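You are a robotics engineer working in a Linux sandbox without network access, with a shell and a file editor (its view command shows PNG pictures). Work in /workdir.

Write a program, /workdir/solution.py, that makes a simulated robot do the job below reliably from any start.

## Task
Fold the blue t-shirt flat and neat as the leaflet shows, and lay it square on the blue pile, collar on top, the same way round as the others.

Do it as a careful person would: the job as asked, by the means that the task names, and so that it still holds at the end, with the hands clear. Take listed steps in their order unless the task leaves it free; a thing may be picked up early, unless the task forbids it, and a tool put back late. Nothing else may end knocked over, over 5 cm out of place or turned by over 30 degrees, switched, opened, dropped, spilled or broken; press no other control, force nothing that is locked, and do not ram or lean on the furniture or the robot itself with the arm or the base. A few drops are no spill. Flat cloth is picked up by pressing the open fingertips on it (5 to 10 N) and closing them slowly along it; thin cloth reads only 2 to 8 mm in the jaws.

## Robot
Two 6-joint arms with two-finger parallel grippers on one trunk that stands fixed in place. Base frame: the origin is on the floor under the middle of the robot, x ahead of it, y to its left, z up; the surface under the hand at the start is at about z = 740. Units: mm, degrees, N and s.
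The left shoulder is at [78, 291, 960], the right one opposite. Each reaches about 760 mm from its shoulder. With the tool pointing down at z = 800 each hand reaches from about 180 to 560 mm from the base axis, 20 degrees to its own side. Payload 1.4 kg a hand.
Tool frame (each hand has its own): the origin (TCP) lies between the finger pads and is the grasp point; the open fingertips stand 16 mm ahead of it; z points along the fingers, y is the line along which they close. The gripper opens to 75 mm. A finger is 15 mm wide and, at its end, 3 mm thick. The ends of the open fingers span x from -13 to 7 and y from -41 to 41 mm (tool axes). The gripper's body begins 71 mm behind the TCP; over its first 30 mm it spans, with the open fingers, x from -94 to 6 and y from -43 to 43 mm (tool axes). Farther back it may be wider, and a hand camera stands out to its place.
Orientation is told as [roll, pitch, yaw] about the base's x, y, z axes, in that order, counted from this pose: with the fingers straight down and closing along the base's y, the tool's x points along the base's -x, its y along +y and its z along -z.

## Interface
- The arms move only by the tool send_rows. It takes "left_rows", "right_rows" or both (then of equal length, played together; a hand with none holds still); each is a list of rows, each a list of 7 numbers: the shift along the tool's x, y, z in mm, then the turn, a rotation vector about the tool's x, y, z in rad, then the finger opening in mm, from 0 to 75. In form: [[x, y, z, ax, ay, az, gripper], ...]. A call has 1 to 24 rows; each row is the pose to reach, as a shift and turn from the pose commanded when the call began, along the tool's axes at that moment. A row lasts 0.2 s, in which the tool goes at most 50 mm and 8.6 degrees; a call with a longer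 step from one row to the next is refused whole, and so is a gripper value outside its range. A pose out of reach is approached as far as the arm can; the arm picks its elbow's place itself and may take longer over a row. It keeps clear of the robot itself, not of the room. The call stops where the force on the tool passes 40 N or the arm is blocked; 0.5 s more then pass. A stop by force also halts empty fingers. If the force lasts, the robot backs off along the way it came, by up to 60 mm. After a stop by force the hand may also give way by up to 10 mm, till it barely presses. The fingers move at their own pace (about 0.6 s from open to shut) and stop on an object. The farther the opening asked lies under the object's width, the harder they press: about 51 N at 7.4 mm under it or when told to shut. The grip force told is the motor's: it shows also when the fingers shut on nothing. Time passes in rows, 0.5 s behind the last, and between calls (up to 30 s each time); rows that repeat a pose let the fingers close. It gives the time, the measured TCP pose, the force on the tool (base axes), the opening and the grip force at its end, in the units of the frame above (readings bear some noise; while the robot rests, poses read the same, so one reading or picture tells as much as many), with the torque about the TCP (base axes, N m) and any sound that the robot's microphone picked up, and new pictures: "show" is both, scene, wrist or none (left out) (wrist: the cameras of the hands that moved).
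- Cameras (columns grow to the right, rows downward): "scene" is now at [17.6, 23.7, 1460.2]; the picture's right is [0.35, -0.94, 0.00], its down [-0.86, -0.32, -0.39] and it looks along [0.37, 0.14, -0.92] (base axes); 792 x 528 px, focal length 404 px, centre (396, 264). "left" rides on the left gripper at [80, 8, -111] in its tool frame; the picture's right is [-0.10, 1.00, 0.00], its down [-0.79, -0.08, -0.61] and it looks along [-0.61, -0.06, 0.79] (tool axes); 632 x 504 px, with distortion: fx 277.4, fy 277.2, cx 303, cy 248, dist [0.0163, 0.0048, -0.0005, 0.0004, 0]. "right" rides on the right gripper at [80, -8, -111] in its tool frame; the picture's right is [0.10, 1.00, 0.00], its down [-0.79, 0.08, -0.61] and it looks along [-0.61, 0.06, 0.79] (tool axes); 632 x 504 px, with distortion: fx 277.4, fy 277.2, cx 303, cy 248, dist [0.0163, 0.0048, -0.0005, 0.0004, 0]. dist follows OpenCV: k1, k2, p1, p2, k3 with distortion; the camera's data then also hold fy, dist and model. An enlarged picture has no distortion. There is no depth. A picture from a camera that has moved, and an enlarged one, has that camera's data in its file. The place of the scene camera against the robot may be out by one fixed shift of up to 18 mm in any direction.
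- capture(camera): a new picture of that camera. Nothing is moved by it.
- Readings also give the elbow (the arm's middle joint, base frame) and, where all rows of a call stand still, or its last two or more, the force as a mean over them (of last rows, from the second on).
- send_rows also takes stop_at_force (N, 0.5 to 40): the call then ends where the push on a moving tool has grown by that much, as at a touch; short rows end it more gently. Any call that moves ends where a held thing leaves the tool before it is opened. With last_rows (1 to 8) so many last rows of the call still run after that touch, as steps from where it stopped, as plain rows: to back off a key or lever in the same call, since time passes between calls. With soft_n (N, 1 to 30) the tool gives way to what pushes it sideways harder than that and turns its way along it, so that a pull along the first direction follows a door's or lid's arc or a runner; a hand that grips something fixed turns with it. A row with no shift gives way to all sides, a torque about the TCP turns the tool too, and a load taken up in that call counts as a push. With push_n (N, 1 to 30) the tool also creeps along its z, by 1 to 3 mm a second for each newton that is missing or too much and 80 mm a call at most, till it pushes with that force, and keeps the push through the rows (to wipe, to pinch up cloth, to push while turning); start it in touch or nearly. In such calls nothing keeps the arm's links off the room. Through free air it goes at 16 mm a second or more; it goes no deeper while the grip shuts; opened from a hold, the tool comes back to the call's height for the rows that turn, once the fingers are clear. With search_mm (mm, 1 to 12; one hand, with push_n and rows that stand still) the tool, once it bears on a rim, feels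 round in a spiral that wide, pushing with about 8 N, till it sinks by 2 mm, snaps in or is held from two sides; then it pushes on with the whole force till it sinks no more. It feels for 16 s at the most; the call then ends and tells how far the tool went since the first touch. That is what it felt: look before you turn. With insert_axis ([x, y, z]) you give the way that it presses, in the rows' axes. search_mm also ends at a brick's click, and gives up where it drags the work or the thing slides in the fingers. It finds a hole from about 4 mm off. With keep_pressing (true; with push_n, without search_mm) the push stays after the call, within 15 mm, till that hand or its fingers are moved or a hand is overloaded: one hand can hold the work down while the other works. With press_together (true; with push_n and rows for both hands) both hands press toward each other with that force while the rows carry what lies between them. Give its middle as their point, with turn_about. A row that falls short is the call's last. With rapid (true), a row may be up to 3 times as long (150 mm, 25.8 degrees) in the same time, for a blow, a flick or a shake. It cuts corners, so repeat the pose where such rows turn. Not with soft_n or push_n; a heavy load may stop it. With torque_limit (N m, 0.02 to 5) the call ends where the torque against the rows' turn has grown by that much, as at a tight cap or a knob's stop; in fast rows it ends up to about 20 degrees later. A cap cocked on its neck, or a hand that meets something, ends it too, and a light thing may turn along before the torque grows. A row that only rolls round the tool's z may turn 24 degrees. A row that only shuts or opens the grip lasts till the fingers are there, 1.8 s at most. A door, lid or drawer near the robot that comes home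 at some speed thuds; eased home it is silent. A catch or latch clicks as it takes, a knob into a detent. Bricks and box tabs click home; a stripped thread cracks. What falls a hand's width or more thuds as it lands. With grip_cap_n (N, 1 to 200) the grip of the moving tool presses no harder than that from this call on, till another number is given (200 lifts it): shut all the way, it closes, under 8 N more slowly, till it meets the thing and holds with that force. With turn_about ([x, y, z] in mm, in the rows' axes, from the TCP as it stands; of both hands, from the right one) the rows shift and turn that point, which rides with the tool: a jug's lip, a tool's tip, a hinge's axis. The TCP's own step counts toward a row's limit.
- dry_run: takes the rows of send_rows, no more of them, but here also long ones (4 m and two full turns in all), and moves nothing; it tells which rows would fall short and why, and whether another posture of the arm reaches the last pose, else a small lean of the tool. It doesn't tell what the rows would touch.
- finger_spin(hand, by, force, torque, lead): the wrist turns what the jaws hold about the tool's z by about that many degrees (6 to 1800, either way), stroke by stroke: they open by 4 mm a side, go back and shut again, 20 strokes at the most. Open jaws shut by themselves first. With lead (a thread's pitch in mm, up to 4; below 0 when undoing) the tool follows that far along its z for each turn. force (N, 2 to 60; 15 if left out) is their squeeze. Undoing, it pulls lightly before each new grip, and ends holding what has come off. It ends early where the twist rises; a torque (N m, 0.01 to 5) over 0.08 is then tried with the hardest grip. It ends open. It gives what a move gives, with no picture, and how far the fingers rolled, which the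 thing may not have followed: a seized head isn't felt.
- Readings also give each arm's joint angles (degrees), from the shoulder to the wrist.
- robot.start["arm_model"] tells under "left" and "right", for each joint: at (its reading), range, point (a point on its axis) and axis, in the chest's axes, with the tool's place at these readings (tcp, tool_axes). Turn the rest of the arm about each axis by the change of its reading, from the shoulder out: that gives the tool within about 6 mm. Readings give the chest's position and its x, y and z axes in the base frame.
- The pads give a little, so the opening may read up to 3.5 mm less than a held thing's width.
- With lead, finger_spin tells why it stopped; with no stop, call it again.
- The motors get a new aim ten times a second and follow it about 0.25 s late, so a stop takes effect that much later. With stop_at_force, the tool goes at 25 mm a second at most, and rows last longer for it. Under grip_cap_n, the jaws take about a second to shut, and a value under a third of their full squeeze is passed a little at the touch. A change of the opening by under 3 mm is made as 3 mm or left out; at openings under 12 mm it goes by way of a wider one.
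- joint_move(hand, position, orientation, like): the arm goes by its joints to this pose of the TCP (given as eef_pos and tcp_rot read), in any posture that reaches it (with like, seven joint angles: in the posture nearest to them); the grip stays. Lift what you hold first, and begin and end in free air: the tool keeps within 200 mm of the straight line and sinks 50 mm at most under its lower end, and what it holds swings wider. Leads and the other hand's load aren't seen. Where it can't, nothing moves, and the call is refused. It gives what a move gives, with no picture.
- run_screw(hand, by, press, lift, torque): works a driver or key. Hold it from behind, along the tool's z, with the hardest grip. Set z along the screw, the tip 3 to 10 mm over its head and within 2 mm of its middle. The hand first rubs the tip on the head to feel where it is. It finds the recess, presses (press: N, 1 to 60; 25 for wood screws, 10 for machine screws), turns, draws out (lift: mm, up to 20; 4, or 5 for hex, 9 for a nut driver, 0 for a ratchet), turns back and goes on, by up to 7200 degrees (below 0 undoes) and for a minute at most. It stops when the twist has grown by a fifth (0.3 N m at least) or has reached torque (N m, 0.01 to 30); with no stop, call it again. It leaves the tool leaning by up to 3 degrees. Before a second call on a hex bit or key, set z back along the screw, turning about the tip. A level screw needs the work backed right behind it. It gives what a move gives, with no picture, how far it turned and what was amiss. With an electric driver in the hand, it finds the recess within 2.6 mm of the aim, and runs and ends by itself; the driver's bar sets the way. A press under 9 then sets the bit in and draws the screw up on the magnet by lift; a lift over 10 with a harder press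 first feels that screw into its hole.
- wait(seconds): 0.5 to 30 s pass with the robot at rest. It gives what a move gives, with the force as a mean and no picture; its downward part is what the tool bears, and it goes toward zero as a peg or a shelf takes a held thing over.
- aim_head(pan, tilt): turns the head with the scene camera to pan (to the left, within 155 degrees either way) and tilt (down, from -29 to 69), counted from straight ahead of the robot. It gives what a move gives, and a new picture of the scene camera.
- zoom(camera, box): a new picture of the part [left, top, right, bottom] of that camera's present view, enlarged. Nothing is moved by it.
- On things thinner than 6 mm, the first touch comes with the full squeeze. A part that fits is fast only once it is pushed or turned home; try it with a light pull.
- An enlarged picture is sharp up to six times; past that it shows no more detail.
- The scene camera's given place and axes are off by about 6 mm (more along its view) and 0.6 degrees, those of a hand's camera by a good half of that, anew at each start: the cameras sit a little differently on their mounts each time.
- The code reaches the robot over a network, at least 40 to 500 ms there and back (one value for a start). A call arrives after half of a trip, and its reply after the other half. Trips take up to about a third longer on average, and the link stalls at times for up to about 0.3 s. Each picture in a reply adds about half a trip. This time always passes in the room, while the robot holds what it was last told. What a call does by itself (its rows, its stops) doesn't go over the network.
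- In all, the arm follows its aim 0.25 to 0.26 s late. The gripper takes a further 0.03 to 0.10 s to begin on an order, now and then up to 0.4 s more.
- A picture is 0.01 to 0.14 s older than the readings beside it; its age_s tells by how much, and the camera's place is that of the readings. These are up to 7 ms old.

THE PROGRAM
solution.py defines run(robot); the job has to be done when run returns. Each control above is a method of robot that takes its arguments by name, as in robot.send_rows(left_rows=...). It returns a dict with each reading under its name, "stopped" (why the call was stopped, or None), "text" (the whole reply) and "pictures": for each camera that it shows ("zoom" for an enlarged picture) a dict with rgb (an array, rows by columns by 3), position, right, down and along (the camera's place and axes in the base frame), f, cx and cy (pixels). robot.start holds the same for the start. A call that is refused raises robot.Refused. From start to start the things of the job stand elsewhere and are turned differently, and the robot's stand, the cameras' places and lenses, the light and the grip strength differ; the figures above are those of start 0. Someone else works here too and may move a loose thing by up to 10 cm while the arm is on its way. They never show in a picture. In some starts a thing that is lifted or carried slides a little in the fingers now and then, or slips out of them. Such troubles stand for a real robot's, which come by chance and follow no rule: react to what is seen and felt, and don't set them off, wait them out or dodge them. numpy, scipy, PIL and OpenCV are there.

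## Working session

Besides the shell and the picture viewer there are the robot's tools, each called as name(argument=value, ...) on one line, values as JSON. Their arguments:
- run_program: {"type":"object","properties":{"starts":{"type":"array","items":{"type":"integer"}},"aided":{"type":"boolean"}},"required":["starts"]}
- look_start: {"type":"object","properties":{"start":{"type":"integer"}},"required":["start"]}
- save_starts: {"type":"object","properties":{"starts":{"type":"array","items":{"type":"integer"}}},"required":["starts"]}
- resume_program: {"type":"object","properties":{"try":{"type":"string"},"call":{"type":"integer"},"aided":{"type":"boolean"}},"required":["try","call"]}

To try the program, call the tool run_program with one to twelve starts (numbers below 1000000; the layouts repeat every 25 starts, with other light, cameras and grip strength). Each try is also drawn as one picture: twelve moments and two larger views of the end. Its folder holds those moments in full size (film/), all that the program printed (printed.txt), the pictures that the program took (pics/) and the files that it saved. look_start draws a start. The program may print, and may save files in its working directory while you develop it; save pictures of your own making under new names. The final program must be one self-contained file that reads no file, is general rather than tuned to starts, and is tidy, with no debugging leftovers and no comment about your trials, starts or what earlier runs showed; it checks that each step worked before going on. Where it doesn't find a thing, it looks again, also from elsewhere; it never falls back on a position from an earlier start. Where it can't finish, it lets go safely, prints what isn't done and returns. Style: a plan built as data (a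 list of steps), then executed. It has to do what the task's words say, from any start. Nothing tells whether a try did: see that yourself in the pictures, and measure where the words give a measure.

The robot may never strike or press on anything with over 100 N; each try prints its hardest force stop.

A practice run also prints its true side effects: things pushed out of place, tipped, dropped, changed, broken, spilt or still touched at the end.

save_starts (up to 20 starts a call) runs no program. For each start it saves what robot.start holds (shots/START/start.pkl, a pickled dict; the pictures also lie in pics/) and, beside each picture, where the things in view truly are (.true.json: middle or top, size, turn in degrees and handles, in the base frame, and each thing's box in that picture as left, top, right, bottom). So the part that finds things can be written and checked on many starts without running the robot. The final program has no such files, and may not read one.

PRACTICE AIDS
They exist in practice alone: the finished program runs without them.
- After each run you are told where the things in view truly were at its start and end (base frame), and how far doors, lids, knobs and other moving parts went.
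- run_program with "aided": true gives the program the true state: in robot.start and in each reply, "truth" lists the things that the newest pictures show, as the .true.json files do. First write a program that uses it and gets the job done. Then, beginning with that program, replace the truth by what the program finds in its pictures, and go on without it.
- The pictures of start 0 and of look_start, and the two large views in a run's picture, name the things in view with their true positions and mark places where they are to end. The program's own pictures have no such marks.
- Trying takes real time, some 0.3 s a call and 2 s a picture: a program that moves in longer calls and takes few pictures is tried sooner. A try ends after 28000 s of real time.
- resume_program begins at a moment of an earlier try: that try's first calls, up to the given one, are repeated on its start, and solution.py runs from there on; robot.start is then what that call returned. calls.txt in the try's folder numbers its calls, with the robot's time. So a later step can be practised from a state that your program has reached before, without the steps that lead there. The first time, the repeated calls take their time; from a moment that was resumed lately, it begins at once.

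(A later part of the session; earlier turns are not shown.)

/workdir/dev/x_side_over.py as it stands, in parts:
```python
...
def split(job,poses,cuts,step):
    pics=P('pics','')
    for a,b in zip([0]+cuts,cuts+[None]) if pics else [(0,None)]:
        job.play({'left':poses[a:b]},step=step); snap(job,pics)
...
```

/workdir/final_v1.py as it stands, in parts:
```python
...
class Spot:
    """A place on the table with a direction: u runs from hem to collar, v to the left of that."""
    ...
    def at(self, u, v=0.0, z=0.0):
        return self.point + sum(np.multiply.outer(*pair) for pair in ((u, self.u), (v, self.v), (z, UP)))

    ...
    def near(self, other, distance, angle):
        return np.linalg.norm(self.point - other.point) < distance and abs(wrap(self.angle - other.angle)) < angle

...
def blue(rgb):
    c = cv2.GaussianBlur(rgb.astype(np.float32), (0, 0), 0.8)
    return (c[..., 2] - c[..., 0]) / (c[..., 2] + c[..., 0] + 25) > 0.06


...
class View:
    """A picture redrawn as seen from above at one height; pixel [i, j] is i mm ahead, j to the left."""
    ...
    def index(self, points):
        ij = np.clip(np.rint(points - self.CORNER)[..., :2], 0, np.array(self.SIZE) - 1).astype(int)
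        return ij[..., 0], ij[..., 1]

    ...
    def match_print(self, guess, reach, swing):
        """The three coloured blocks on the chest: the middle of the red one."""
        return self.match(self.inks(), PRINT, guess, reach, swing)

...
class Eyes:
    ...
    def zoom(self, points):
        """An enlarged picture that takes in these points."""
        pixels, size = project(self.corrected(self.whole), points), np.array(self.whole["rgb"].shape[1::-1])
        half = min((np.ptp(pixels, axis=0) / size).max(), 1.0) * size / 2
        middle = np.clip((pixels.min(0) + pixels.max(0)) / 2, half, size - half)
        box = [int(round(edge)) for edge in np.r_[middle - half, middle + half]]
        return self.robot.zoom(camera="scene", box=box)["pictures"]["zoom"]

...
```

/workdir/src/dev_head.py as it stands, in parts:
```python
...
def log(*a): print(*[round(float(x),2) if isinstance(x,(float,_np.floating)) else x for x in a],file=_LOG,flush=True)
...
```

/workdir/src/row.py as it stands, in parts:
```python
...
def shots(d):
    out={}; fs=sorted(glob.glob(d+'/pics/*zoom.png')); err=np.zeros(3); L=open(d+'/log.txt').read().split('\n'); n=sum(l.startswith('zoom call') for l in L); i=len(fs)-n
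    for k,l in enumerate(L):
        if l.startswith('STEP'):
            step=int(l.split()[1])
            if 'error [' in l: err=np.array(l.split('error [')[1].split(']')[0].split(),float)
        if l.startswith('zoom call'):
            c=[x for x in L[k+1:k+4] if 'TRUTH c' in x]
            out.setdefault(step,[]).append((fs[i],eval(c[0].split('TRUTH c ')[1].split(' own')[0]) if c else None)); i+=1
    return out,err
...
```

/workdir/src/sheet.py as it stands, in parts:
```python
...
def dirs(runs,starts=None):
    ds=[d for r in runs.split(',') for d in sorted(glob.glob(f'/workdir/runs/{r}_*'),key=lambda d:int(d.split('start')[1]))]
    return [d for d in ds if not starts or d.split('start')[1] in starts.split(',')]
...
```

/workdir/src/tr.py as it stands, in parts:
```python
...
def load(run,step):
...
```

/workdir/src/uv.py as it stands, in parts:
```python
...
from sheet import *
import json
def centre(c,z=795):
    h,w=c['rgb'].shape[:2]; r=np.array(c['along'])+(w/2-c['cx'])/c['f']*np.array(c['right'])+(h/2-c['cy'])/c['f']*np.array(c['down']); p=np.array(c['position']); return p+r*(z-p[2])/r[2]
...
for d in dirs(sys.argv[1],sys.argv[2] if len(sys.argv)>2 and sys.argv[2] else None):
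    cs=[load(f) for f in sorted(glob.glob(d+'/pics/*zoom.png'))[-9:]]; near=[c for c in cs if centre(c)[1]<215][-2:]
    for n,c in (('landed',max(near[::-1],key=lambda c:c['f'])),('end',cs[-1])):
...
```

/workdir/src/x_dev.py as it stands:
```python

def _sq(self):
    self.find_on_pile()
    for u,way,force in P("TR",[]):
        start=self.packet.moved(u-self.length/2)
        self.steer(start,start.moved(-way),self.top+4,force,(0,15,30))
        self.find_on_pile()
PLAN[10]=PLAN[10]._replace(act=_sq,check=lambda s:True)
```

```bash
cd /workdir/src; cp ../final_v1.py ../solution.py; grep -E "TRUTH|on pile|twirl" ../runs/060_start217/log.txt | sed 's/own .* top/top/' | cut -c1-230; grep -A12 twirl ../runs/060_start217/log.txt | grep " t=" | cut -c1-130; python3 row.py 060 10:0,10:1,10:2 150 1.4 3
```

```text
  TRUTH c [361.0, 185.0, 794.0] top 839.0 neck [469.0, 208.0, 785.0] corners [[270.0, 264.0, 799.0], [282.0, 87.0, 797.0], [484.0, 111.0, 803.0], [444.0, 286.0, 789.0]]
on pile [-54.5  -6.1] 13.42 0.84 jut 0
twirl left -0.0 first 10.0 tilt 0 way [-27.3  -6.3   0. ] room 15.0
  TRUTH c [358.0, 185.0, 792.0] top 825.0 neck [467.0, 206.0, 784.0] corners [[259.0, 258.0, 792.0], [278.0, 86.0, 795.0], [481.0, 109.0, 805.0], [435.0, 290.0, 789.0]]
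on pile [-62.7  -9.3] 13.16 0.82 jut 0
twirl left -0.0 first 10.0 tilt 0 way [-27.3  -6.1   0. ] room 15.0
  TRUTH c [354.0, 183.0, 792.0] top 815.0 neck [463.0, 202.0, 783.0] corners [[250.0, 250.0, 793.0], [275.0, 84.0, 792.0], [475.0, 108.0, 811.0], [434.0, 285.0, 794.0]]
on pile [-68.9 -12.6] 11.6 0.84 jut 0
  t=228.7 l aim [299.4 173.2 884. ] err [-1.2 -0.9  0.2] ori [10. -0.  0.] F [-0.9, -0.8, -0.3] gap 74.7
  t=229.7 l aim [299.4 173.2 824. ] err [-0.8 -1.  -0.8] ori [10. -0. -0.] F [0.2, 0.4, 0.7] gap 74.7
  t=230.6 l aim [299.4 173.2 822. ] err [-1.1 -0.9 -1.2] ori [10. -0.  0.] F [-0.3, -0.6, 0.0] gap 74.7
  t=231.4 l aim [299.4 173.2 820. ] err [-1.4 -0.1 -1. ] ori [10. -0.  0.] F [0.1, -0.6, 0.6] gap 74.7
  t=232.3 l aim [299.4 173.2 818. ] err [-1.3 -0.2 -0.6] ori [10. -1. -0.] F [-0.7, 0.7, -1.0] gap 74.7
  t=233.1 l aim [299.4 173.2 816. ] err [-1.4 -0.3 -0.4] ori [10. -1. -0.] F [-0.9, -0.2, 0.2] gap 74.7
  t=234.0 l aim [299.4 173.2 814. ] err [-1.9  0.2 -1.2] ori [10. -1. -0.] F [-0.5, 0.2, 0.2] gap 74.7
  t=234.8 l aim [299.4 173.2 812. ] err [-1.7  0.1 -1.5] ori [10. -1. -0.] F [0.7, 0.1, 0.7] gap 74.7
  t=235.7 l aim [299.4 173.2 810. ] err [-2.   0.2 -0.9] ori [10. -1. -0.] F [0.3, -0.9, 1.7] gap 74.7
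  t=236.6 l aim [299.4 173.2 808. ] err [-2.3  0.3 -1.1] ori [10. -1. -0.] F [-0.8, 0.4, 0.9] gap 74.7
  t=237.4 l aim [299.4 173.2 806. ] err [-2.1  0.5 -1.3] ori [10. -1.  0.] F [0.4, -0.7, 0.4] gap 74.7
  t=238.3 l aim [299.4 173.2 804. ] err [-2.2  0.4 -1.1] ori [10. -1.  0.] F [0.6, -0.2, 1.0] gap 74.7
  t=253.2 l aim [291.2 170.2 884. ] err [-1.1  1.4  0.2] ori [10. -0. -0.] F [-0.5, -0.4, -0.6] gap 74.7
  t=254.2 l aim [291.2 170.2 824. ] err [-1.9  0.7  0.6] ori [10. -0. -0.] F [-1.0, -0.1, 1.1] gap 74.7
  t=255.1 l aim [291.2 170.2 822. ] err [-1.9  0.2  0.5] ori [10. -0. -0.] F [-0.2, 0.1, 1.1] gap 74.7
  t=255.9 l aim [291.2 170.2 820. ] err [-2.   0.3  0. ] ori [10. -0. -0.] F [-0.5, 0.2, 0.4] gap 74.7
  t=256.8 l aim [291.2 170.2 818. ] err [-2.1  0.1 -0.3] ori [10. -0. -0.] F [0.2, -0.2, -0.2] gap 74.7
  t=257.7 l aim [291.2 170.2 816. ] err [-1.9  0.1 -0.8] ori [10. -0. -0.] F [-0.1, 0.5, 0.5] gap 74.7
  t=258.6 l aim [291.2 170.2 814. ] err [-1.9 -0.  -0.5] ori [10. -0. -0.] F [-0.3, 0.4, 0.9] gap 74.7
  t=259.4 l aim [291.2 170.2 812. ] err [-1.9 -0.1 -1.2] ori [10. -0. -0.] F [-0.2, 0.3, 0.2] gap 74.7
  t=260.3 l aim [291.2 170.2 810. ] err [-1.4  0.2 -0.6] ori [10. -0. -0.] F [0.3, -0.4, -0.1] gap 74.7
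  t=261.1 l aim [291.2 170.2 808. ] err [-1.8 -0.  -1. ] ori [10. -0. -0.] F [-0.5, 0.5, 0.3] gap 74.7
  t=262.0 l aim [291.2 170.2 806. ] err [-1.8  0.2 -1. ] ori [10. -0. -0.] F [-0.3, -0.4, -0.4] gap 74.7
  t=262.8 l aim [291.2 170.2 804. ] err [-1.7  0.4 -1.2] ori [10. -0. -0.] F [-0.4, -0.2, 0.9] gap 74.7
```

View /workdir/pics/m.png

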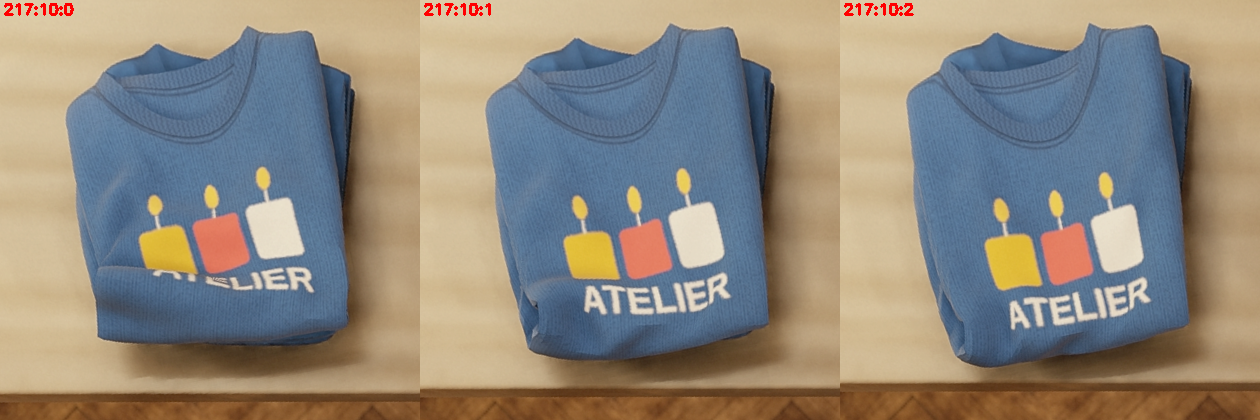

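```bash
cd /workdir/src; echo > x_dev.py; cat > rg.py <<'EOF'
from sheet import *
import pickle
from row import shots
exec(open('uv.py').read().split("s=float")[0].split("import json")[1])
G={}; exec(open('/workdir/final_v1.py').read(),G); View,Spot=G['View'],G['Spot']
S=[]
for d in dirs('046,047,051,058,060'):
    L=open(d+'/log.txt').read().split('\n'); fs=sorted(glob.glob(d+'/pics/*zoom.png')); i=len(fs)-sum(l.startswith('zoom call') for l in L)-1; top_=None; n=0
    for l in L:
        if l.startswith('zoom call'): i+=1
        if 'TRUTH c' in l: top_=float(l.split(' top ')[1].split()[0])
        if l.startswith('on pile') and (n==0 or '060' in d): S.append((d[-3:],fs[i],top_)); n+=1
for d in dirs('059'):
    fs=sorted(glob.glob(d+'/pics/*zoom.png'))[-9:]; near=[f for f in fs if centre(load(f))[1]<215][-2:]; S.append((d[-3:],max(near[::-1],key=lambda f:load(f)['f']),0))
out=[]
for k,f,t in S:
    c=load(f); c={a:np.asarray(b) for a,b in c.items()}; v=View(c,66); g=centre(c,806); m,s=v.match_print(Spot(g,0),110,40)
    U,V=np.meshgrid(np.arange(40,-100,-1.),np.arange(100,-100,-1.),indexing='ij'); ix=v.index(m.at(U,V)); out.append((k,t,s,v.rgb[ix],v.blue[ix]))
pickle.dump(out,open('/tmp/rg.pkl','wb'))
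out.sort(key=lambda o:o[1]); ims=[]
for k,t,s,im,b in out:
    im=np.ascontiguousarray((255*(im/255.)**.8).astype(np.uint8)); cv2.putText(im,f'{k} {t:.0f}',(3,134),0,.5,(255,0,0),2); ims.append(im)
while len(ims)%8: ims.append(ims[0]*0)
cv2.imwrite('/workdir/pics/m.png',np.vstack([np.hstack(ims[i:i+8]) for i in range(0,len(ims),8)])[:,:,::-1])
EOF
time python3 rg.py
```

```text
real	0m9.763s
user	0m9.046s
sys	0m0.648s
```

View /workdir/pics/m.png

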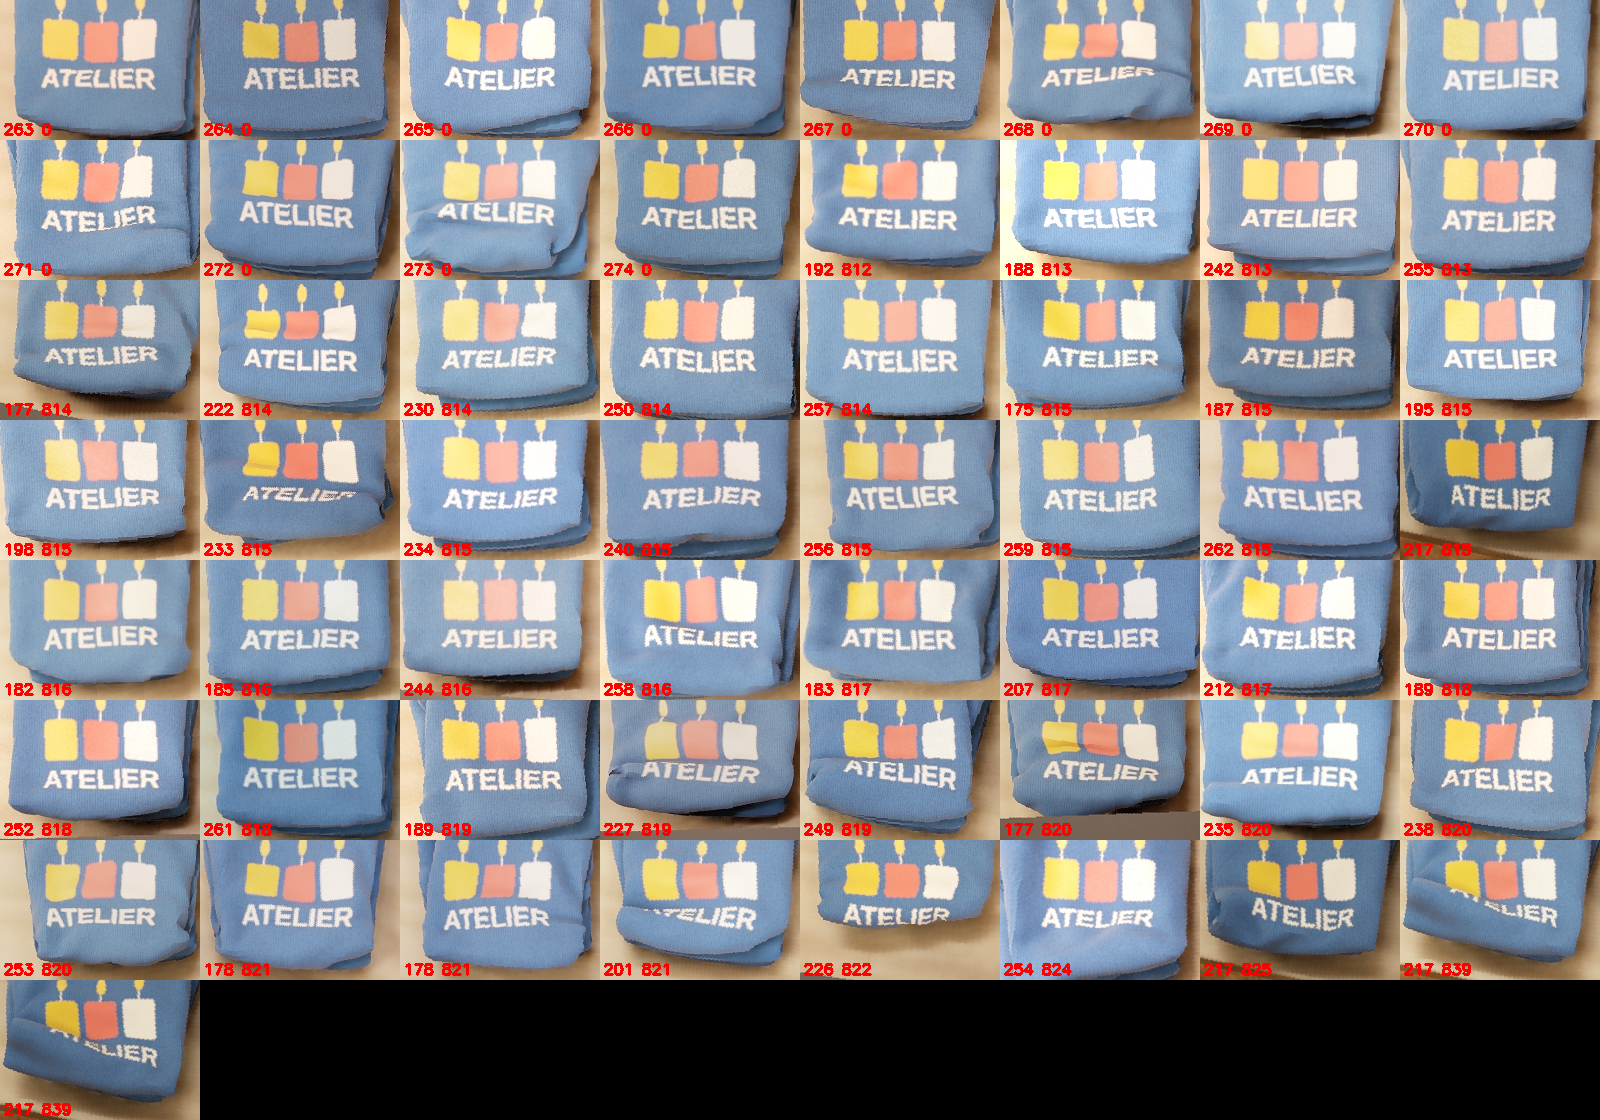

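```bash
cd /workdir; cmp solution.py final_v1.py && echo same; wc solution.py; ls src; sed -n 1,400p src/c_job.py
```

```text
same
 1250  8491 67049 solution.py
a_core.py
b_see.py
brief.sh
c_job.py
chk.py
dev_head.py
dig.sh
e1.py
ed.py
fake.py
fin.py
flm.py
fw.py
hc.py
hem.py
lay.py
lib.py
mk.py
ms.py
op.py
pin.py
pr.py
rel.py
rg.py
row.py
sd.py
seq.py
sf.py
sheet.py
sides.py
sl.py
t188.py
tr.py
uv.py
ws2.py
wsee.py
x_dev.py


# ---------------------------------------------------------------- the job

PARK = {h: (vec(130, 520 * SIDE[h], 965), ori(60 * SIDE[h])) for h in HANDS}
WORK_AREA = Spot((465, 100), 0).corners(295, 500)
GYRATION = 120.0                    # mean radius at which the table bears the pile
PACKET_Y, LANDING_Y = -68.0, 175.0  # where packet and pile lie side by side for both hands
SPREAD = {"sleeve": (330, 226), "hem": (20, 133)}       # (u, v) of the pinches on a side that lies spread out
CREASES = {"sleeve": 99.0, "hem": 93.0}                 # the v at which a side is folded
HALF_WIDTH = 91.0                   # what should come of that
ASKEW = 14.0                        # how far off its place on the pile an end of the packet may lie
TRIES = 4


class Grip(namedtuple("Grip", "point inward opening axes")):
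    """A pinch: where the inner finger stands, the way from the outer finger to it, the opening, the tool's axes."""

    def middle(self, height):
        return self.point - self.inward * self.opening / 2 + height * UP

    def lookout(self, height):
        """Over the pinch, but so far ahead that the hand's camera sees past the robot's stand."""
        short = PLATE[1][0] + 22 - (self.middle(0) + self.axes @ CAMERA_IN_TOOL)[0]
        return self.middle(height) + (np.clip(short, 0, 30), 0, 0)

    def leaning(self, by):
        """The same with the outer finger lower, so that it bears on the cloth and gathers it."""
        return self._replace(axes=turn(np.cross(self.inward, UP), by) @ self.axes)


def glide(start, goal):
    """Spots along the steady bend that leads from the start to the goal."""
    by = wrap(goal.angle - start.angle)
    chord = goal.point - start.point
    share = np.linspace(0, 1, int(np.linalg.norm(chord) / 15) + 2)
    length = share * np.sinc(share * by / 360) / np.sinc(by / 360)
    return [Spot(start.point + turn(UP, (s - 1) * by / 2) @ chord * k, start.angle + s * by)
            for s, k in zip(share, length)]


def push_line(start, goal):
    """For pushing the pile along that bend: the heading into the side to push on, the push's skew, and its place."""
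    by = wrap(goal.angle - start.angle)
    u, v = start.moved(0, 0, by / 2).local(goal.point)
    side = 90 * round(np.degrees(np.arctan2(v, u)) / 90)
    skew = np.arctan2(v, u) - np.radians(side)
    lever = GYRATION**2 * np.radians(by) / max(np.hypot(u, v), 1)
    return side, np.degrees(skew), -(lever + PILE[side // 90 % 2] * np.sin(np.clip(skew, -0.2, 0.2)))


class Job:
    def __init__(self, robot):
        self.arms = Arms(robot)
        self.eyes = Eyes(robot, self.arms)
        self.picture = None                         # of the whole work area
        self.shirt = None                           # at the hem's middle
        self.first_hem = self.first_side = None     # the hem's x as found, and the side that is folded first
        self.loose = SPREAD                         # what is still to fold in on the present side
        self.creases = dict(CREASES)                # the v at which it is folded
        self.outline = OUTLINE                      # (u, v) round the shirt, later round the packet
        self.packet = self.length = None            # at its middle
        self.pile = self.home = None                # at its middle: now, and where it belongs
        self.top, self.print_to_pile = PILE[2], (PRINT_TO_PILE, 0, 0)
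        self.attempt = 0                            # at the present step

    # ------------------------------------------------------------ finding things

    def survey(self):
        self.arms.travel(PARK)
        self.eyes.look_elsewhere()
        self.picture = self.eyes.zoom(WORK_AREA)

    def locate(self):
        cam = self.eyes.corrected(self.picture)
        mark, score = View(cam, self.top).find_print()
        log("pile", mark, score)  # DEV
        if score < 0.5:
            return False
        self.set_pile(mark.moved(*self.print_to_pile))
        view = View(cam, 2).without(self.pile)
        piece = view.piece()
        if piece is None:
            return False
        self.shirt, score = view.match_outline(OUTLINE, Spot((piece.min(0) + piece.max(0)) / 2, 0).moved(-NECK / 2))
        log("shirt", self.shirt, score)  # DEV
        self.first_hem, self.first_side = self.shirt.point[0], -1 if self.shirt.point[1] > 0 else 1
        frame = turn(vec(0, 1, 0), 30)      # the leaflet leans back behind the shirt's left shoulder
        middle = self.shirt.at(NECK - 20, 395) + frame @ vec(50, 0, 150)
        self.arms.obstacles["leaflet"] = (middle, frame, vec(50, 300, 160))
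        return score > 0.4

    def set_pile(self, spot):
        self.pile = spot
        self.arms.obstacles["pile"] = (spot.point, turn(UP, spot.angle), vec(*PILE[:2], self.top))

    def calibrate(self):
        """Set the camera's height by the shirt's size, and its place by the fingertips held over the shirt."""
        view = View(self.eyes.corrected(self.picture), 2)
        scale = max(np.arange(0.955, 1.046, 0.005), key=lambda s: view.match_outline(OUTLINE * s, self.shirt, 8, 1)[1])
        self.eyes.error[2] += (view.cam["position"][2] - view.z) * (1 - 1 / scale)
        for ahead in (430, 460, 400):
            tips = {h: self.shirt.at(ahead - self.shirt.point[0], 70 * SIDE[h]) for h in HANDS}
            tips = {h: p + (view.cam["position"] - p) * 0.105 for h, p in tips.items()}
            axes = {h: turn(vec(0, 1, 0), 12) @ ori(-90 * SIDE[h], 35) for h in HANDS}
            self.arms.travel({h: (tips[h], axes[h]) for h in HANDS}, dict.fromkeys(HANDS, 0))
            errors = [e for h in HANDS if (e := self.eyes.fingertip_error(*self.arms.measured(h))) is not None]
            log("scale", scale, "tips", errors)  # DEV
            if len(errors) == 2 and np.linalg.norm(errors[0] - errors[1]) < 32:
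                self.eyes.error += np.mean(errors, 0)
                break
        else:
            print("The fingertips were not seen clearly; going on with the camera's given place.")
        self.arms.travel(PARK)
        self.picture = self.eyes.zoom(WORK_AREA)

    def look(self, spot, half_length, half_width, height):
        """Take the arms out of the way and look at the cloth about this spot."""
        self.arms.travel(PARK)
        for area in (spot.corners(half_length, half_width), WORK_AREA, WORK_AREA):
            view = self.eyes.view(area, height).without(self.pile)
            if view.piece() is not None:
                return view
            self.eyes.look_elsewhere()
        raise Failed("the shirt is not in sight")

    def seen_pile(self):
        """Where the print on its top shirt shows the pile to be, or None."""
        view = self.eyes.view(self.pile.corners(250, 250), self.top)
        mark, score = view.match_print(self.pile.moved(*-np.array(self.print_to_pile)), 120, 45)
        log("pile", mark.moved(*self.print_to_pile), score)  # DEV
        return mark.moved(*self.print_to_pile) if score > 0.55 else None

    def find_pile(self):
        self.arms.travel(PARK)
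        for _ in range(TRIES):
            if spot := self.seen_pile():
                return self.set_pile(spot)
            self.eyes.look_elsewhere()
        raise Failed("the pile is not in sight")

    def pile_moved(self):
        """A glance past the arms: True if the pile is not where it was."""
        spot = self.seen_pile()
        moved = spot is not None and not spot.near(self.pile, 15, 8)
        if moved:
            self.set_pile(spot)
        return moved

    def find_packet(self, trust=2.0):
        """Measure the folded shirt on the table; the way it is thought to point counts so many times more."""
        view = self.look(self.packet, 230, 230, 20)
        piece = view.piece()
        middle, _, angle = cv2.minAreaRect(piece[:, :2].astype(np.float32))
        spots = [Spot(middle, self.packet.angle + wrap(angle - self.packet.angle, 90) + by) for by in (0, 90, 180, -90)]
        log("signs", view.collar_signs(spots))  # DEV
        spot = spots[np.argmax(view.collar_signs(spots) * (trust, 1, 1, 1))]
        spot, widths = view.band(spot, np.linspace(-80, 60, 11))
        across = spot.at(0, np.linspace(-60, 60, 13))
        fold, collar = np.median(view.reach(across, -spot.u)), view.reach(across, spot.u).max()
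        self.length = fold + collar - 6
        self.packet = spot.moved(self.length / 2 - fold)
        self.outline = np.c_[self.packet.local(piece[::4])]
        log("packet", self.packet, "length", self.length, widths)  # DEV
        if widths.max() > 235 or not 170 < self.length < 270:
            raise Failed("the shirt does not lie folded to the size of the pile")

    # ------------------------------------------------------------ taking and leaving cloth

    def grip_at(self, hand, point, inward, opening, lean, spread, ahead, other=None):
        """The roomiest pinch that closes within the spread of the inward heading and points about so far ahead."""
        off, flip, tilt = grid(np.arange(-spread, spread + 1, 5.0), [-90, 90], np.arange(-35, 38, 5.0))
        ways = np.array([heading(inward + a) for a in off])
        axes = turn(np.cross(ways, UP), lean) @ ori(inward + off + flip, tilt)
        eye = axes @ CAMERA_IN_TOOL     # the stand must not hide the fingertips from the hand's camera
        hidden = PLATE[1][0] - point[0] + 18 - eye[:, 0] * np.minimum(85 / eye[:, 2], 1)
        middle = point - ways * opening / 2
        away = (point - arm_base(hand)) * (1, 1, 0)     # the cloth may prove to lie a little farther off
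        tips = np.stack([middle - 4 * UP, point - 4 * UP + 0 * ways, middle + 50 * UP,
                         middle + 18 * away / np.linalg.norm(away) + 25 * UP], 1)
        balls = other and posture(OTHER[hand], np.array([other.point] * 2 + [other.lookout(30)] * 2), other.axes)[2]
        cost = (abs(off) + 0.3 * abs(tilt * np.sign(axes[:, 0, 0]) + ahead) + 25 * (axes[:, 0, 0] > 0)
                + 500 * (hidden > 8) + 0.5 * np.maximum(hidden + 15, 0))
        i, _ = self.arms.choose(hand, tips, np.repeat(axes[:, None], 4, 1), cost, balls)
        log("grip", hand, point, "off", off[i], "yaw", inward + off[i] + flip[i], "tilt", tilt[i], "lean", lean, "gap", other and round(arm_gap(posture(hand, point, axes[i])[2], balls[0])), "room", round(_))  # DEV
        return Grip(point, ways[i], opening, axes[i])

    def sight(self, hand, grip, picture, outline, height):
        """The pinch moved to where the hand's own picture shows the cloth, but clear of the robot's stand."""
        near = outline[np.linalg.norm(outline - grip.point, axis=1) < 105]
        offset, score = self.eyes.from_hand(hand, picture, height).match_edge(near) if len(near) else (None, 0)
        log("sighted", hand, offset, score, "h", height)  # DEV
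        _D.setdefault("sights", []).append((hand, grip.point, outline, height, picture, self.eyes.mounts)); _pk.dump(_D["sights"], open("sights.pkl", "wb"))  # DEV
        if score < 0.12:
            raise Missed("the cloth's edge is not where it was seen")
        offsets = offset + np.outer(np.linspace(0, max(-offset[0], 0), 12), (1, 0, 0))
        room = self.arms.slack(hand, grip.middle(-4) + offsets, grip.axes)[0]
        return grip._replace(point=grip.point + offsets[np.argmax(room >= min(room.max() - 2, 0))])

    def set_down(self, grips, thickness, force):
        """Press the open fingertips on the cloth."""
        arms = self.arms
        heights = (thickness + 14, thickness + 14, 8 + thickness / 5)
        arms.move({h: [(g.middle(z + arms.droop(h, g.opening)), g.axes, g.opening) for z in heights]
                   for h, g in grips.items()})
        arms.press(grips, force)

    def close(self, grips):
        """Draw the outer fingers along the table to the inner ones."""
        arms, shares = self.arms, np.minimum(np.arange(1, 10) / 7, 1)
        ways = {h: g.inward * g.opening / 2 + (arms.droop(h, 0) - arms.droop(h, g.opening)) * UP
                for h, g in grips.items()}
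        ends = {h: arms.aim[h][0] + ways[h] for h in grips}
        if not arms.move({h: [(ends[h] - ways[h] * (1 - s), None, g.opening * (1 - s)) for s in shares]
                          for h, g in grips.items()}):
            arms.move({h: [(ends[h] + 2 * UP, None, 0)] for h in grips}, step=4, hold=3)

    def place(self, planned, outline, thickness, force):
        """Set the open fingers on the cloth where the hands' own pictures show it. Gives these pinches."""
        arms = self.arms
        arms.move({h: [(g.lookout(thickness + 16 + arms.droop(h, 75)), g.axes, 75)] * 2
                   for h, g in planned.items()}, show="wrist")
        pictures = arms.last["pictures"]
        first = {h: self.sight(h, g, pictures[h], outline, 3) for h, g in planned.items()}
        self.set_down(first, thickness, force)
        # The pictures are slanted, so they tell more once the table's height has been felt.
        grips = {h: self.sight(h, g, pictures[h], outline, arms.ground[h] - TABLE + 1) for h, g in planned.items()}
        if astray := [h for h in grips if np.linalg.norm(grips[h].point - first[h].point) > 4]:
            arms.shift(dict.fromkeys(astray, 22 * UP))
            self.set_down({h: grips[h] for h in astray}, thickness, force)
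        return grips

    def hover(self, grips, thickness):
        self.arms.travel({h: (g.lookout(thickness + 50), g.axes) for h, g in grips.items()}, dict.fromkeys(grips, 75))

    def pinch(self, planned, outline, thickness, force=4.5):
        """Take the cloth by its edge. Gives how far from the plan each hand found it."""
        arms, empty, grips = self.arms, list(planned), {}
        self.hover(planned, thickness)
        for lean, more, least in ((0, 0, 1.65), (-2.5, 2, 1.65), (2.5, 4, 0.8)):
            grips.update(self.place({h: planned[h].leaning(lean) for h in empty}, outline, thickness, force + more))
            self.close({h: grips[h] for h in empty})
            if not (empty := [h for h in empty if not arms.holds(h, least)]):
                return {h: grips[h].point - planned[h].point for h in grips}
            log("MISSED", empty)  # DEV
            arms.shift(dict.fromkeys(empty, (thickness + 22) * UP), gap=25, hold=1)
        raise Missed("the cloth could not be pinched")

    def play(self, poses, **options):
        """Carry the cloth along {hand: poses}. If one hand loses it, the other lays it back or, late on, goes on."""
        arms = self.arms
        whole = {h: [(*arms.aim[h], None), *path] for h, path in poses.items()}
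        played, holding = arms.move(poses, **options), list(filter(arms.holds, poses))
        if len(holding) == len(poses) and played:
            return
        if 0 < len(holding) < len(poses):
            tips = np.array([tip for tip, _, _ in whole[holding[0]]])
            place = np.linalg.norm(tips - arms.aim[holding[0]][0], axis=1).argmin()
            early = place < 0.4 * len(tips) and tips[0, 2] < TABLE + 60
            log("LOST", holding, place, early)  # DEV
            if arms.move({h: path[place::-1] if early else path[place:] for h, path in whole.items()}) and not early:
                return
        raise Missed("the cloth was not carried all the way")

    def carry(self, tips, **options):
        """Carry the pinched cloth along {hand: tips}."""
        self.play(self.arms.course(tips, {h: self.arms.aim[h][1] for h in tips}), **options)

    def abreast(self, stations, apart):
        """Poses of two hands that face each other and close along u, at stations (spot, height, pitch, give).

        The hands lean away from the robot, by the same angle times each station's give, as far as reach asks."""
        tilts, best = np.arange(10, 56, 5.0), None
        tips = {h: np.array([spot.at(0, v * SIDE[h], z) for (spot, z, *_), v in zip(stations, apart)]) for h in HANDS}
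        for lean in range(0, 61, 10):
            axes = {h: np.stack([turn(spot.v, pitch - give * lean)
                                 @ ori(np.clip(spot.angle, -14, 20) - 90 * SIDE[h], tilts)
                                 for spot, _, pitch, give in stations], 1) for h in HANDS}
            (left, left_balls), (right, right_balls) = (self.arms.slack(h, tips[h], axes[h]) for h in HANDS)
            room = np.minimum(np.minimum.outer(left.min(-1), right.min(-1)),
                              arm_gap(left_balls[:, None], right_balls).min(-1) - 10)
            merit = np.minimum(room, 12) - 0.1 * (np.add.outer(abs(tilts - 30), abs(tilts - 30)) + lean)
            picks = np.unravel_index(merit.argmax(), merit.shape)
            if best is None or merit.max() > best[0]:
                best = merit.max(), {h: list(zip(tips[h], axes[h][i], repeat(None))) for h, i in zip(HANDS, picks)}
                note = tilts[list(picks)], lean, round(room[picks])  # DEV
        log("abreast", *note[:2], "room", note[2])  # DEV
        return best[1]

    def let_go(self, sweeps, opening):
        """Open, stroke the pinched part flat, and go on upward so that it cannot fall back."""
        arms = self.arms
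        tips = {h: arms.aim[h][0] + (arms.droop(h, opening) - arms.droop(h, 0)) * UP for h in sweeps}
        arms.move({h: [(tips[h] + shift, None, opening) for shift in (0, 0, by, 1.7 * by + 16 * UP)]
                   for h, by in sweeps.items()}, step=12)
        arms.lift(list(sweeps), 45)

    def lay(self, tips, sweeps, opening, wanted=None):
        """Carry the cloth along {hand: tips} and leave it there."""
        count = len(next(iter(tips.values())))
        poses = self.arms.course({h: np.r_[tips[h], [tips[h][-1] + 1.4 * sweeps[h]]] for h in tips},
                                 wanted or {h: self.arms.aim[h][1] for h in tips},
                                 np.minimum(np.arange(1, count + 2) / count, 1))
        self.play({h: poses[h][:-1] for h in poses})
        self.let_go(sweeps, opening)

    def withdraw(self):
        """Put down what is held, open the hands and take them out of the way."""
        arms = self.arms
        holding = [h for h in HANDS if arms.holds(h) and arms.aim[h][0][2] > TABLE + 90]
        if holding:
            tips = {h: np.linspace(arms.aim[h][0], (*arms.aim[h][0][:2], TABLE + 80), 6)[1:] for h in holding}
            arms.move(arms.course(tips, {h: arms.aim[h][1] for h in holding}))
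        arms.shift(dict.fromkeys(HANDS, 0 * UP), gap=30, hold=2)
        if low := [h for h in HANDS if arms.aim[h][0][2] < TABLE + 110]:
            arms.lift(low, 70)
        arms.travel(PARK)

    # ------------------------------------------------------------ sides and sleeves in

    def fold_side(self, order):
        """One hand takes the sleeve and the other the side by the hem; both lay them over the back."""
        side, shirt = self.first_side * order, self.shirt
        far, near = HANDS[::side]
        inward, outward = shirt.angle - 90 * side, shirt.v * side
        spots = {**SPREAD, **self.loose}
        (u, v), cuff = spots["hem"], shirt.at(*spots["sleeve"] * vec(1, side))
        corner = shirt.at(max(u, 190 - shirt.at(0, v * side)[0]), v * side)
        hem = self.grip_at(near, corner, inward, 34, 0, 20, 0, self.grip_at(far, cuff, inward, 30, 3, 45, 18))
        parts = {"sleeve": (far, self.grip_at(far, cuff, inward, 30, 3, 45, 18, hem)), "hem": (near, hem)}
        grips = dict(parts[name] for name in self.loose)
        self.hover(grips, 4)
        edge = shirt.at(*self.outline[self.outline[:, 1] * side > 105].T)
        for h in reversed(grips):       # the hem first: a miss there shifts the cloth
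            self.pinch({h: grips[h]}, edge, 4, 8.5 if h == near else 5.5)
        # The first side also draws the shirt toward the middle, where both hands reach the second.
        middle = np.interp(shirt.point[0], (180, 250), (-5, 20))
        pull = max(middle - side * shirt.point[1], 0) if order > 0 and len(grips) > 1 else 0
        t, tips = np.linspace(0, np.pi, 33)[1:], {}
        log("folding", self.creases["sleeve"] + 2 * side, self.creases["hem"])  # DEV
        arcs = {far: (2 * (spots["sleeve"][1] - self.creases["sleeve"] - 2 * side), 118, 55 if side > 0 else 15),
                near: (2 * (v - self.creases["hem"]), 46, 10)}
        for h in grips:
            way, arch, clear = arcs[h]
            height = np.maximum(arch * np.sin(t) + 3 + 12 * t / np.pi, clear * (t < 1.5) * (pull > 8))
            start = self.arms.measured(h)[0] * (1, 1, 0) + (self.arms.ground[h] + self.arms.droop(h, 0)) * UP
            tips[h] = start + np.outer(pull + way / 2 * (np.cos(t) - 1), outward) + np.outer(height, UP)
        if pull > 8:
            self.carry({h: np.linspace(self.arms.measured(h)[0] + 8 * UP, tips[h][0], 6) for h in tips}, step=12)
        self.shirt = shirt.moved(0, side * (pull + 8))
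        self.lay(tips, {h: -outward * (25 if h == far else 20) for h in tips}, 24)

    def side_is_in(self, order):
        side = self.first_side * order
        view = self.look(self.shirt.moved(NECK / 2), 300, 320, 4)
        half = np.c_[OUTLINE[:, 0], np.minimum(OUTLINE[:, 1] * self.first_side, HALF_WIDTH) * self.first_side]
        self.shirt, score = view.match_outline(half[half[:, 1] * side < 70], self.shirt, 110 if order > 0 else 30)
        stations = np.linspace(60, 400, 18)
        edge = view.reach(self.shirt.at(stations), self.shirt.v * side)
        log("half", self.shirt, score, edge[::2])  # DEV
        if score < 0.3:
            raise Failed("the shirt's outline is no longer recognised")
        widest = np.argmax(edge * (stations > 250))
        found = {"sleeve": (stations[widest], edge[widest] - 28), "hem": (30, min(edge[:5].max(), 165) - 31)}
        if loose := {name: spot for name, spot in found.items() if spot[1] > 105}:
            seen = view.piece()[::4]
            seen = np.c_[self.shirt.local(seen[seen[:, 0] > view.hidden_to])]
            self.loose, self.outline = loose, np.r_[seen, OUTLINE[OUTLINE[:, 0] == 0]]
            return False
        self.loose, self.outline = SPREAD, OUTLINE
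        if order < 0:
            self.find_strip(view)
        else:       # the second side makes up for a first that came out wide or narrow
            for name, part in (("hem", edge[:6]), ("sleeve", edge[-8:-1])):
                self.creases[name] = CREASES[name] + np.clip(0.6 * (HALF_WIDTH - np.median(part)), -8, 14)
            log("creases", self.creases)  # DEV
        return True

    def find_strip(self, view=None):
        """Measure the shirt with both sides in."""
        view = view or self.look(self.shirt.moved(NECK / 2), 300, 250, 4)
        strip, widths = view.band(self.shirt, np.linspace(60, 390, 15))
        collar, _ = view.match_outline(COLLAR, strip, 50, 0, 0)
        hem = 100 - np.median(view.reach(strip.at(100, np.linspace(-60, 60, 7)), -strip.u))
        self.shirt = strip.moved(hem if strip.at(hem)[0] > view.hidden_to else strip.local(collar.point)[0])
        self.outline = np.c_[self.shirt.local(view.piece()[::4])]
        log("strip", self.shirt, "length", strip.local(collar.point)[0] + NECK - hem, "off", strip.local(collar.point)[1], _, widths)  # DEV
        if widths.max() > 235 or self.outline[:, 0].max() < 380:
            raise Failed("the sides do not lie folded in")

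    def too_near(self, line):
        return line - self.shirt.at(0, vec(-70, 70))[:, 0].min()

    def draw_clear(self, line):
        """Slide the shirt away by its neck till its hem lies at this x, so that the hands have room there."""
        short = self.too_near(line)
        if short < 10:
            return
        start, choices = self.shirt.at(NECK - 26), []
        tips = self.shirt.at(*grid(NECK - 26 + vec(0, short), [0], [0, 50]))
```

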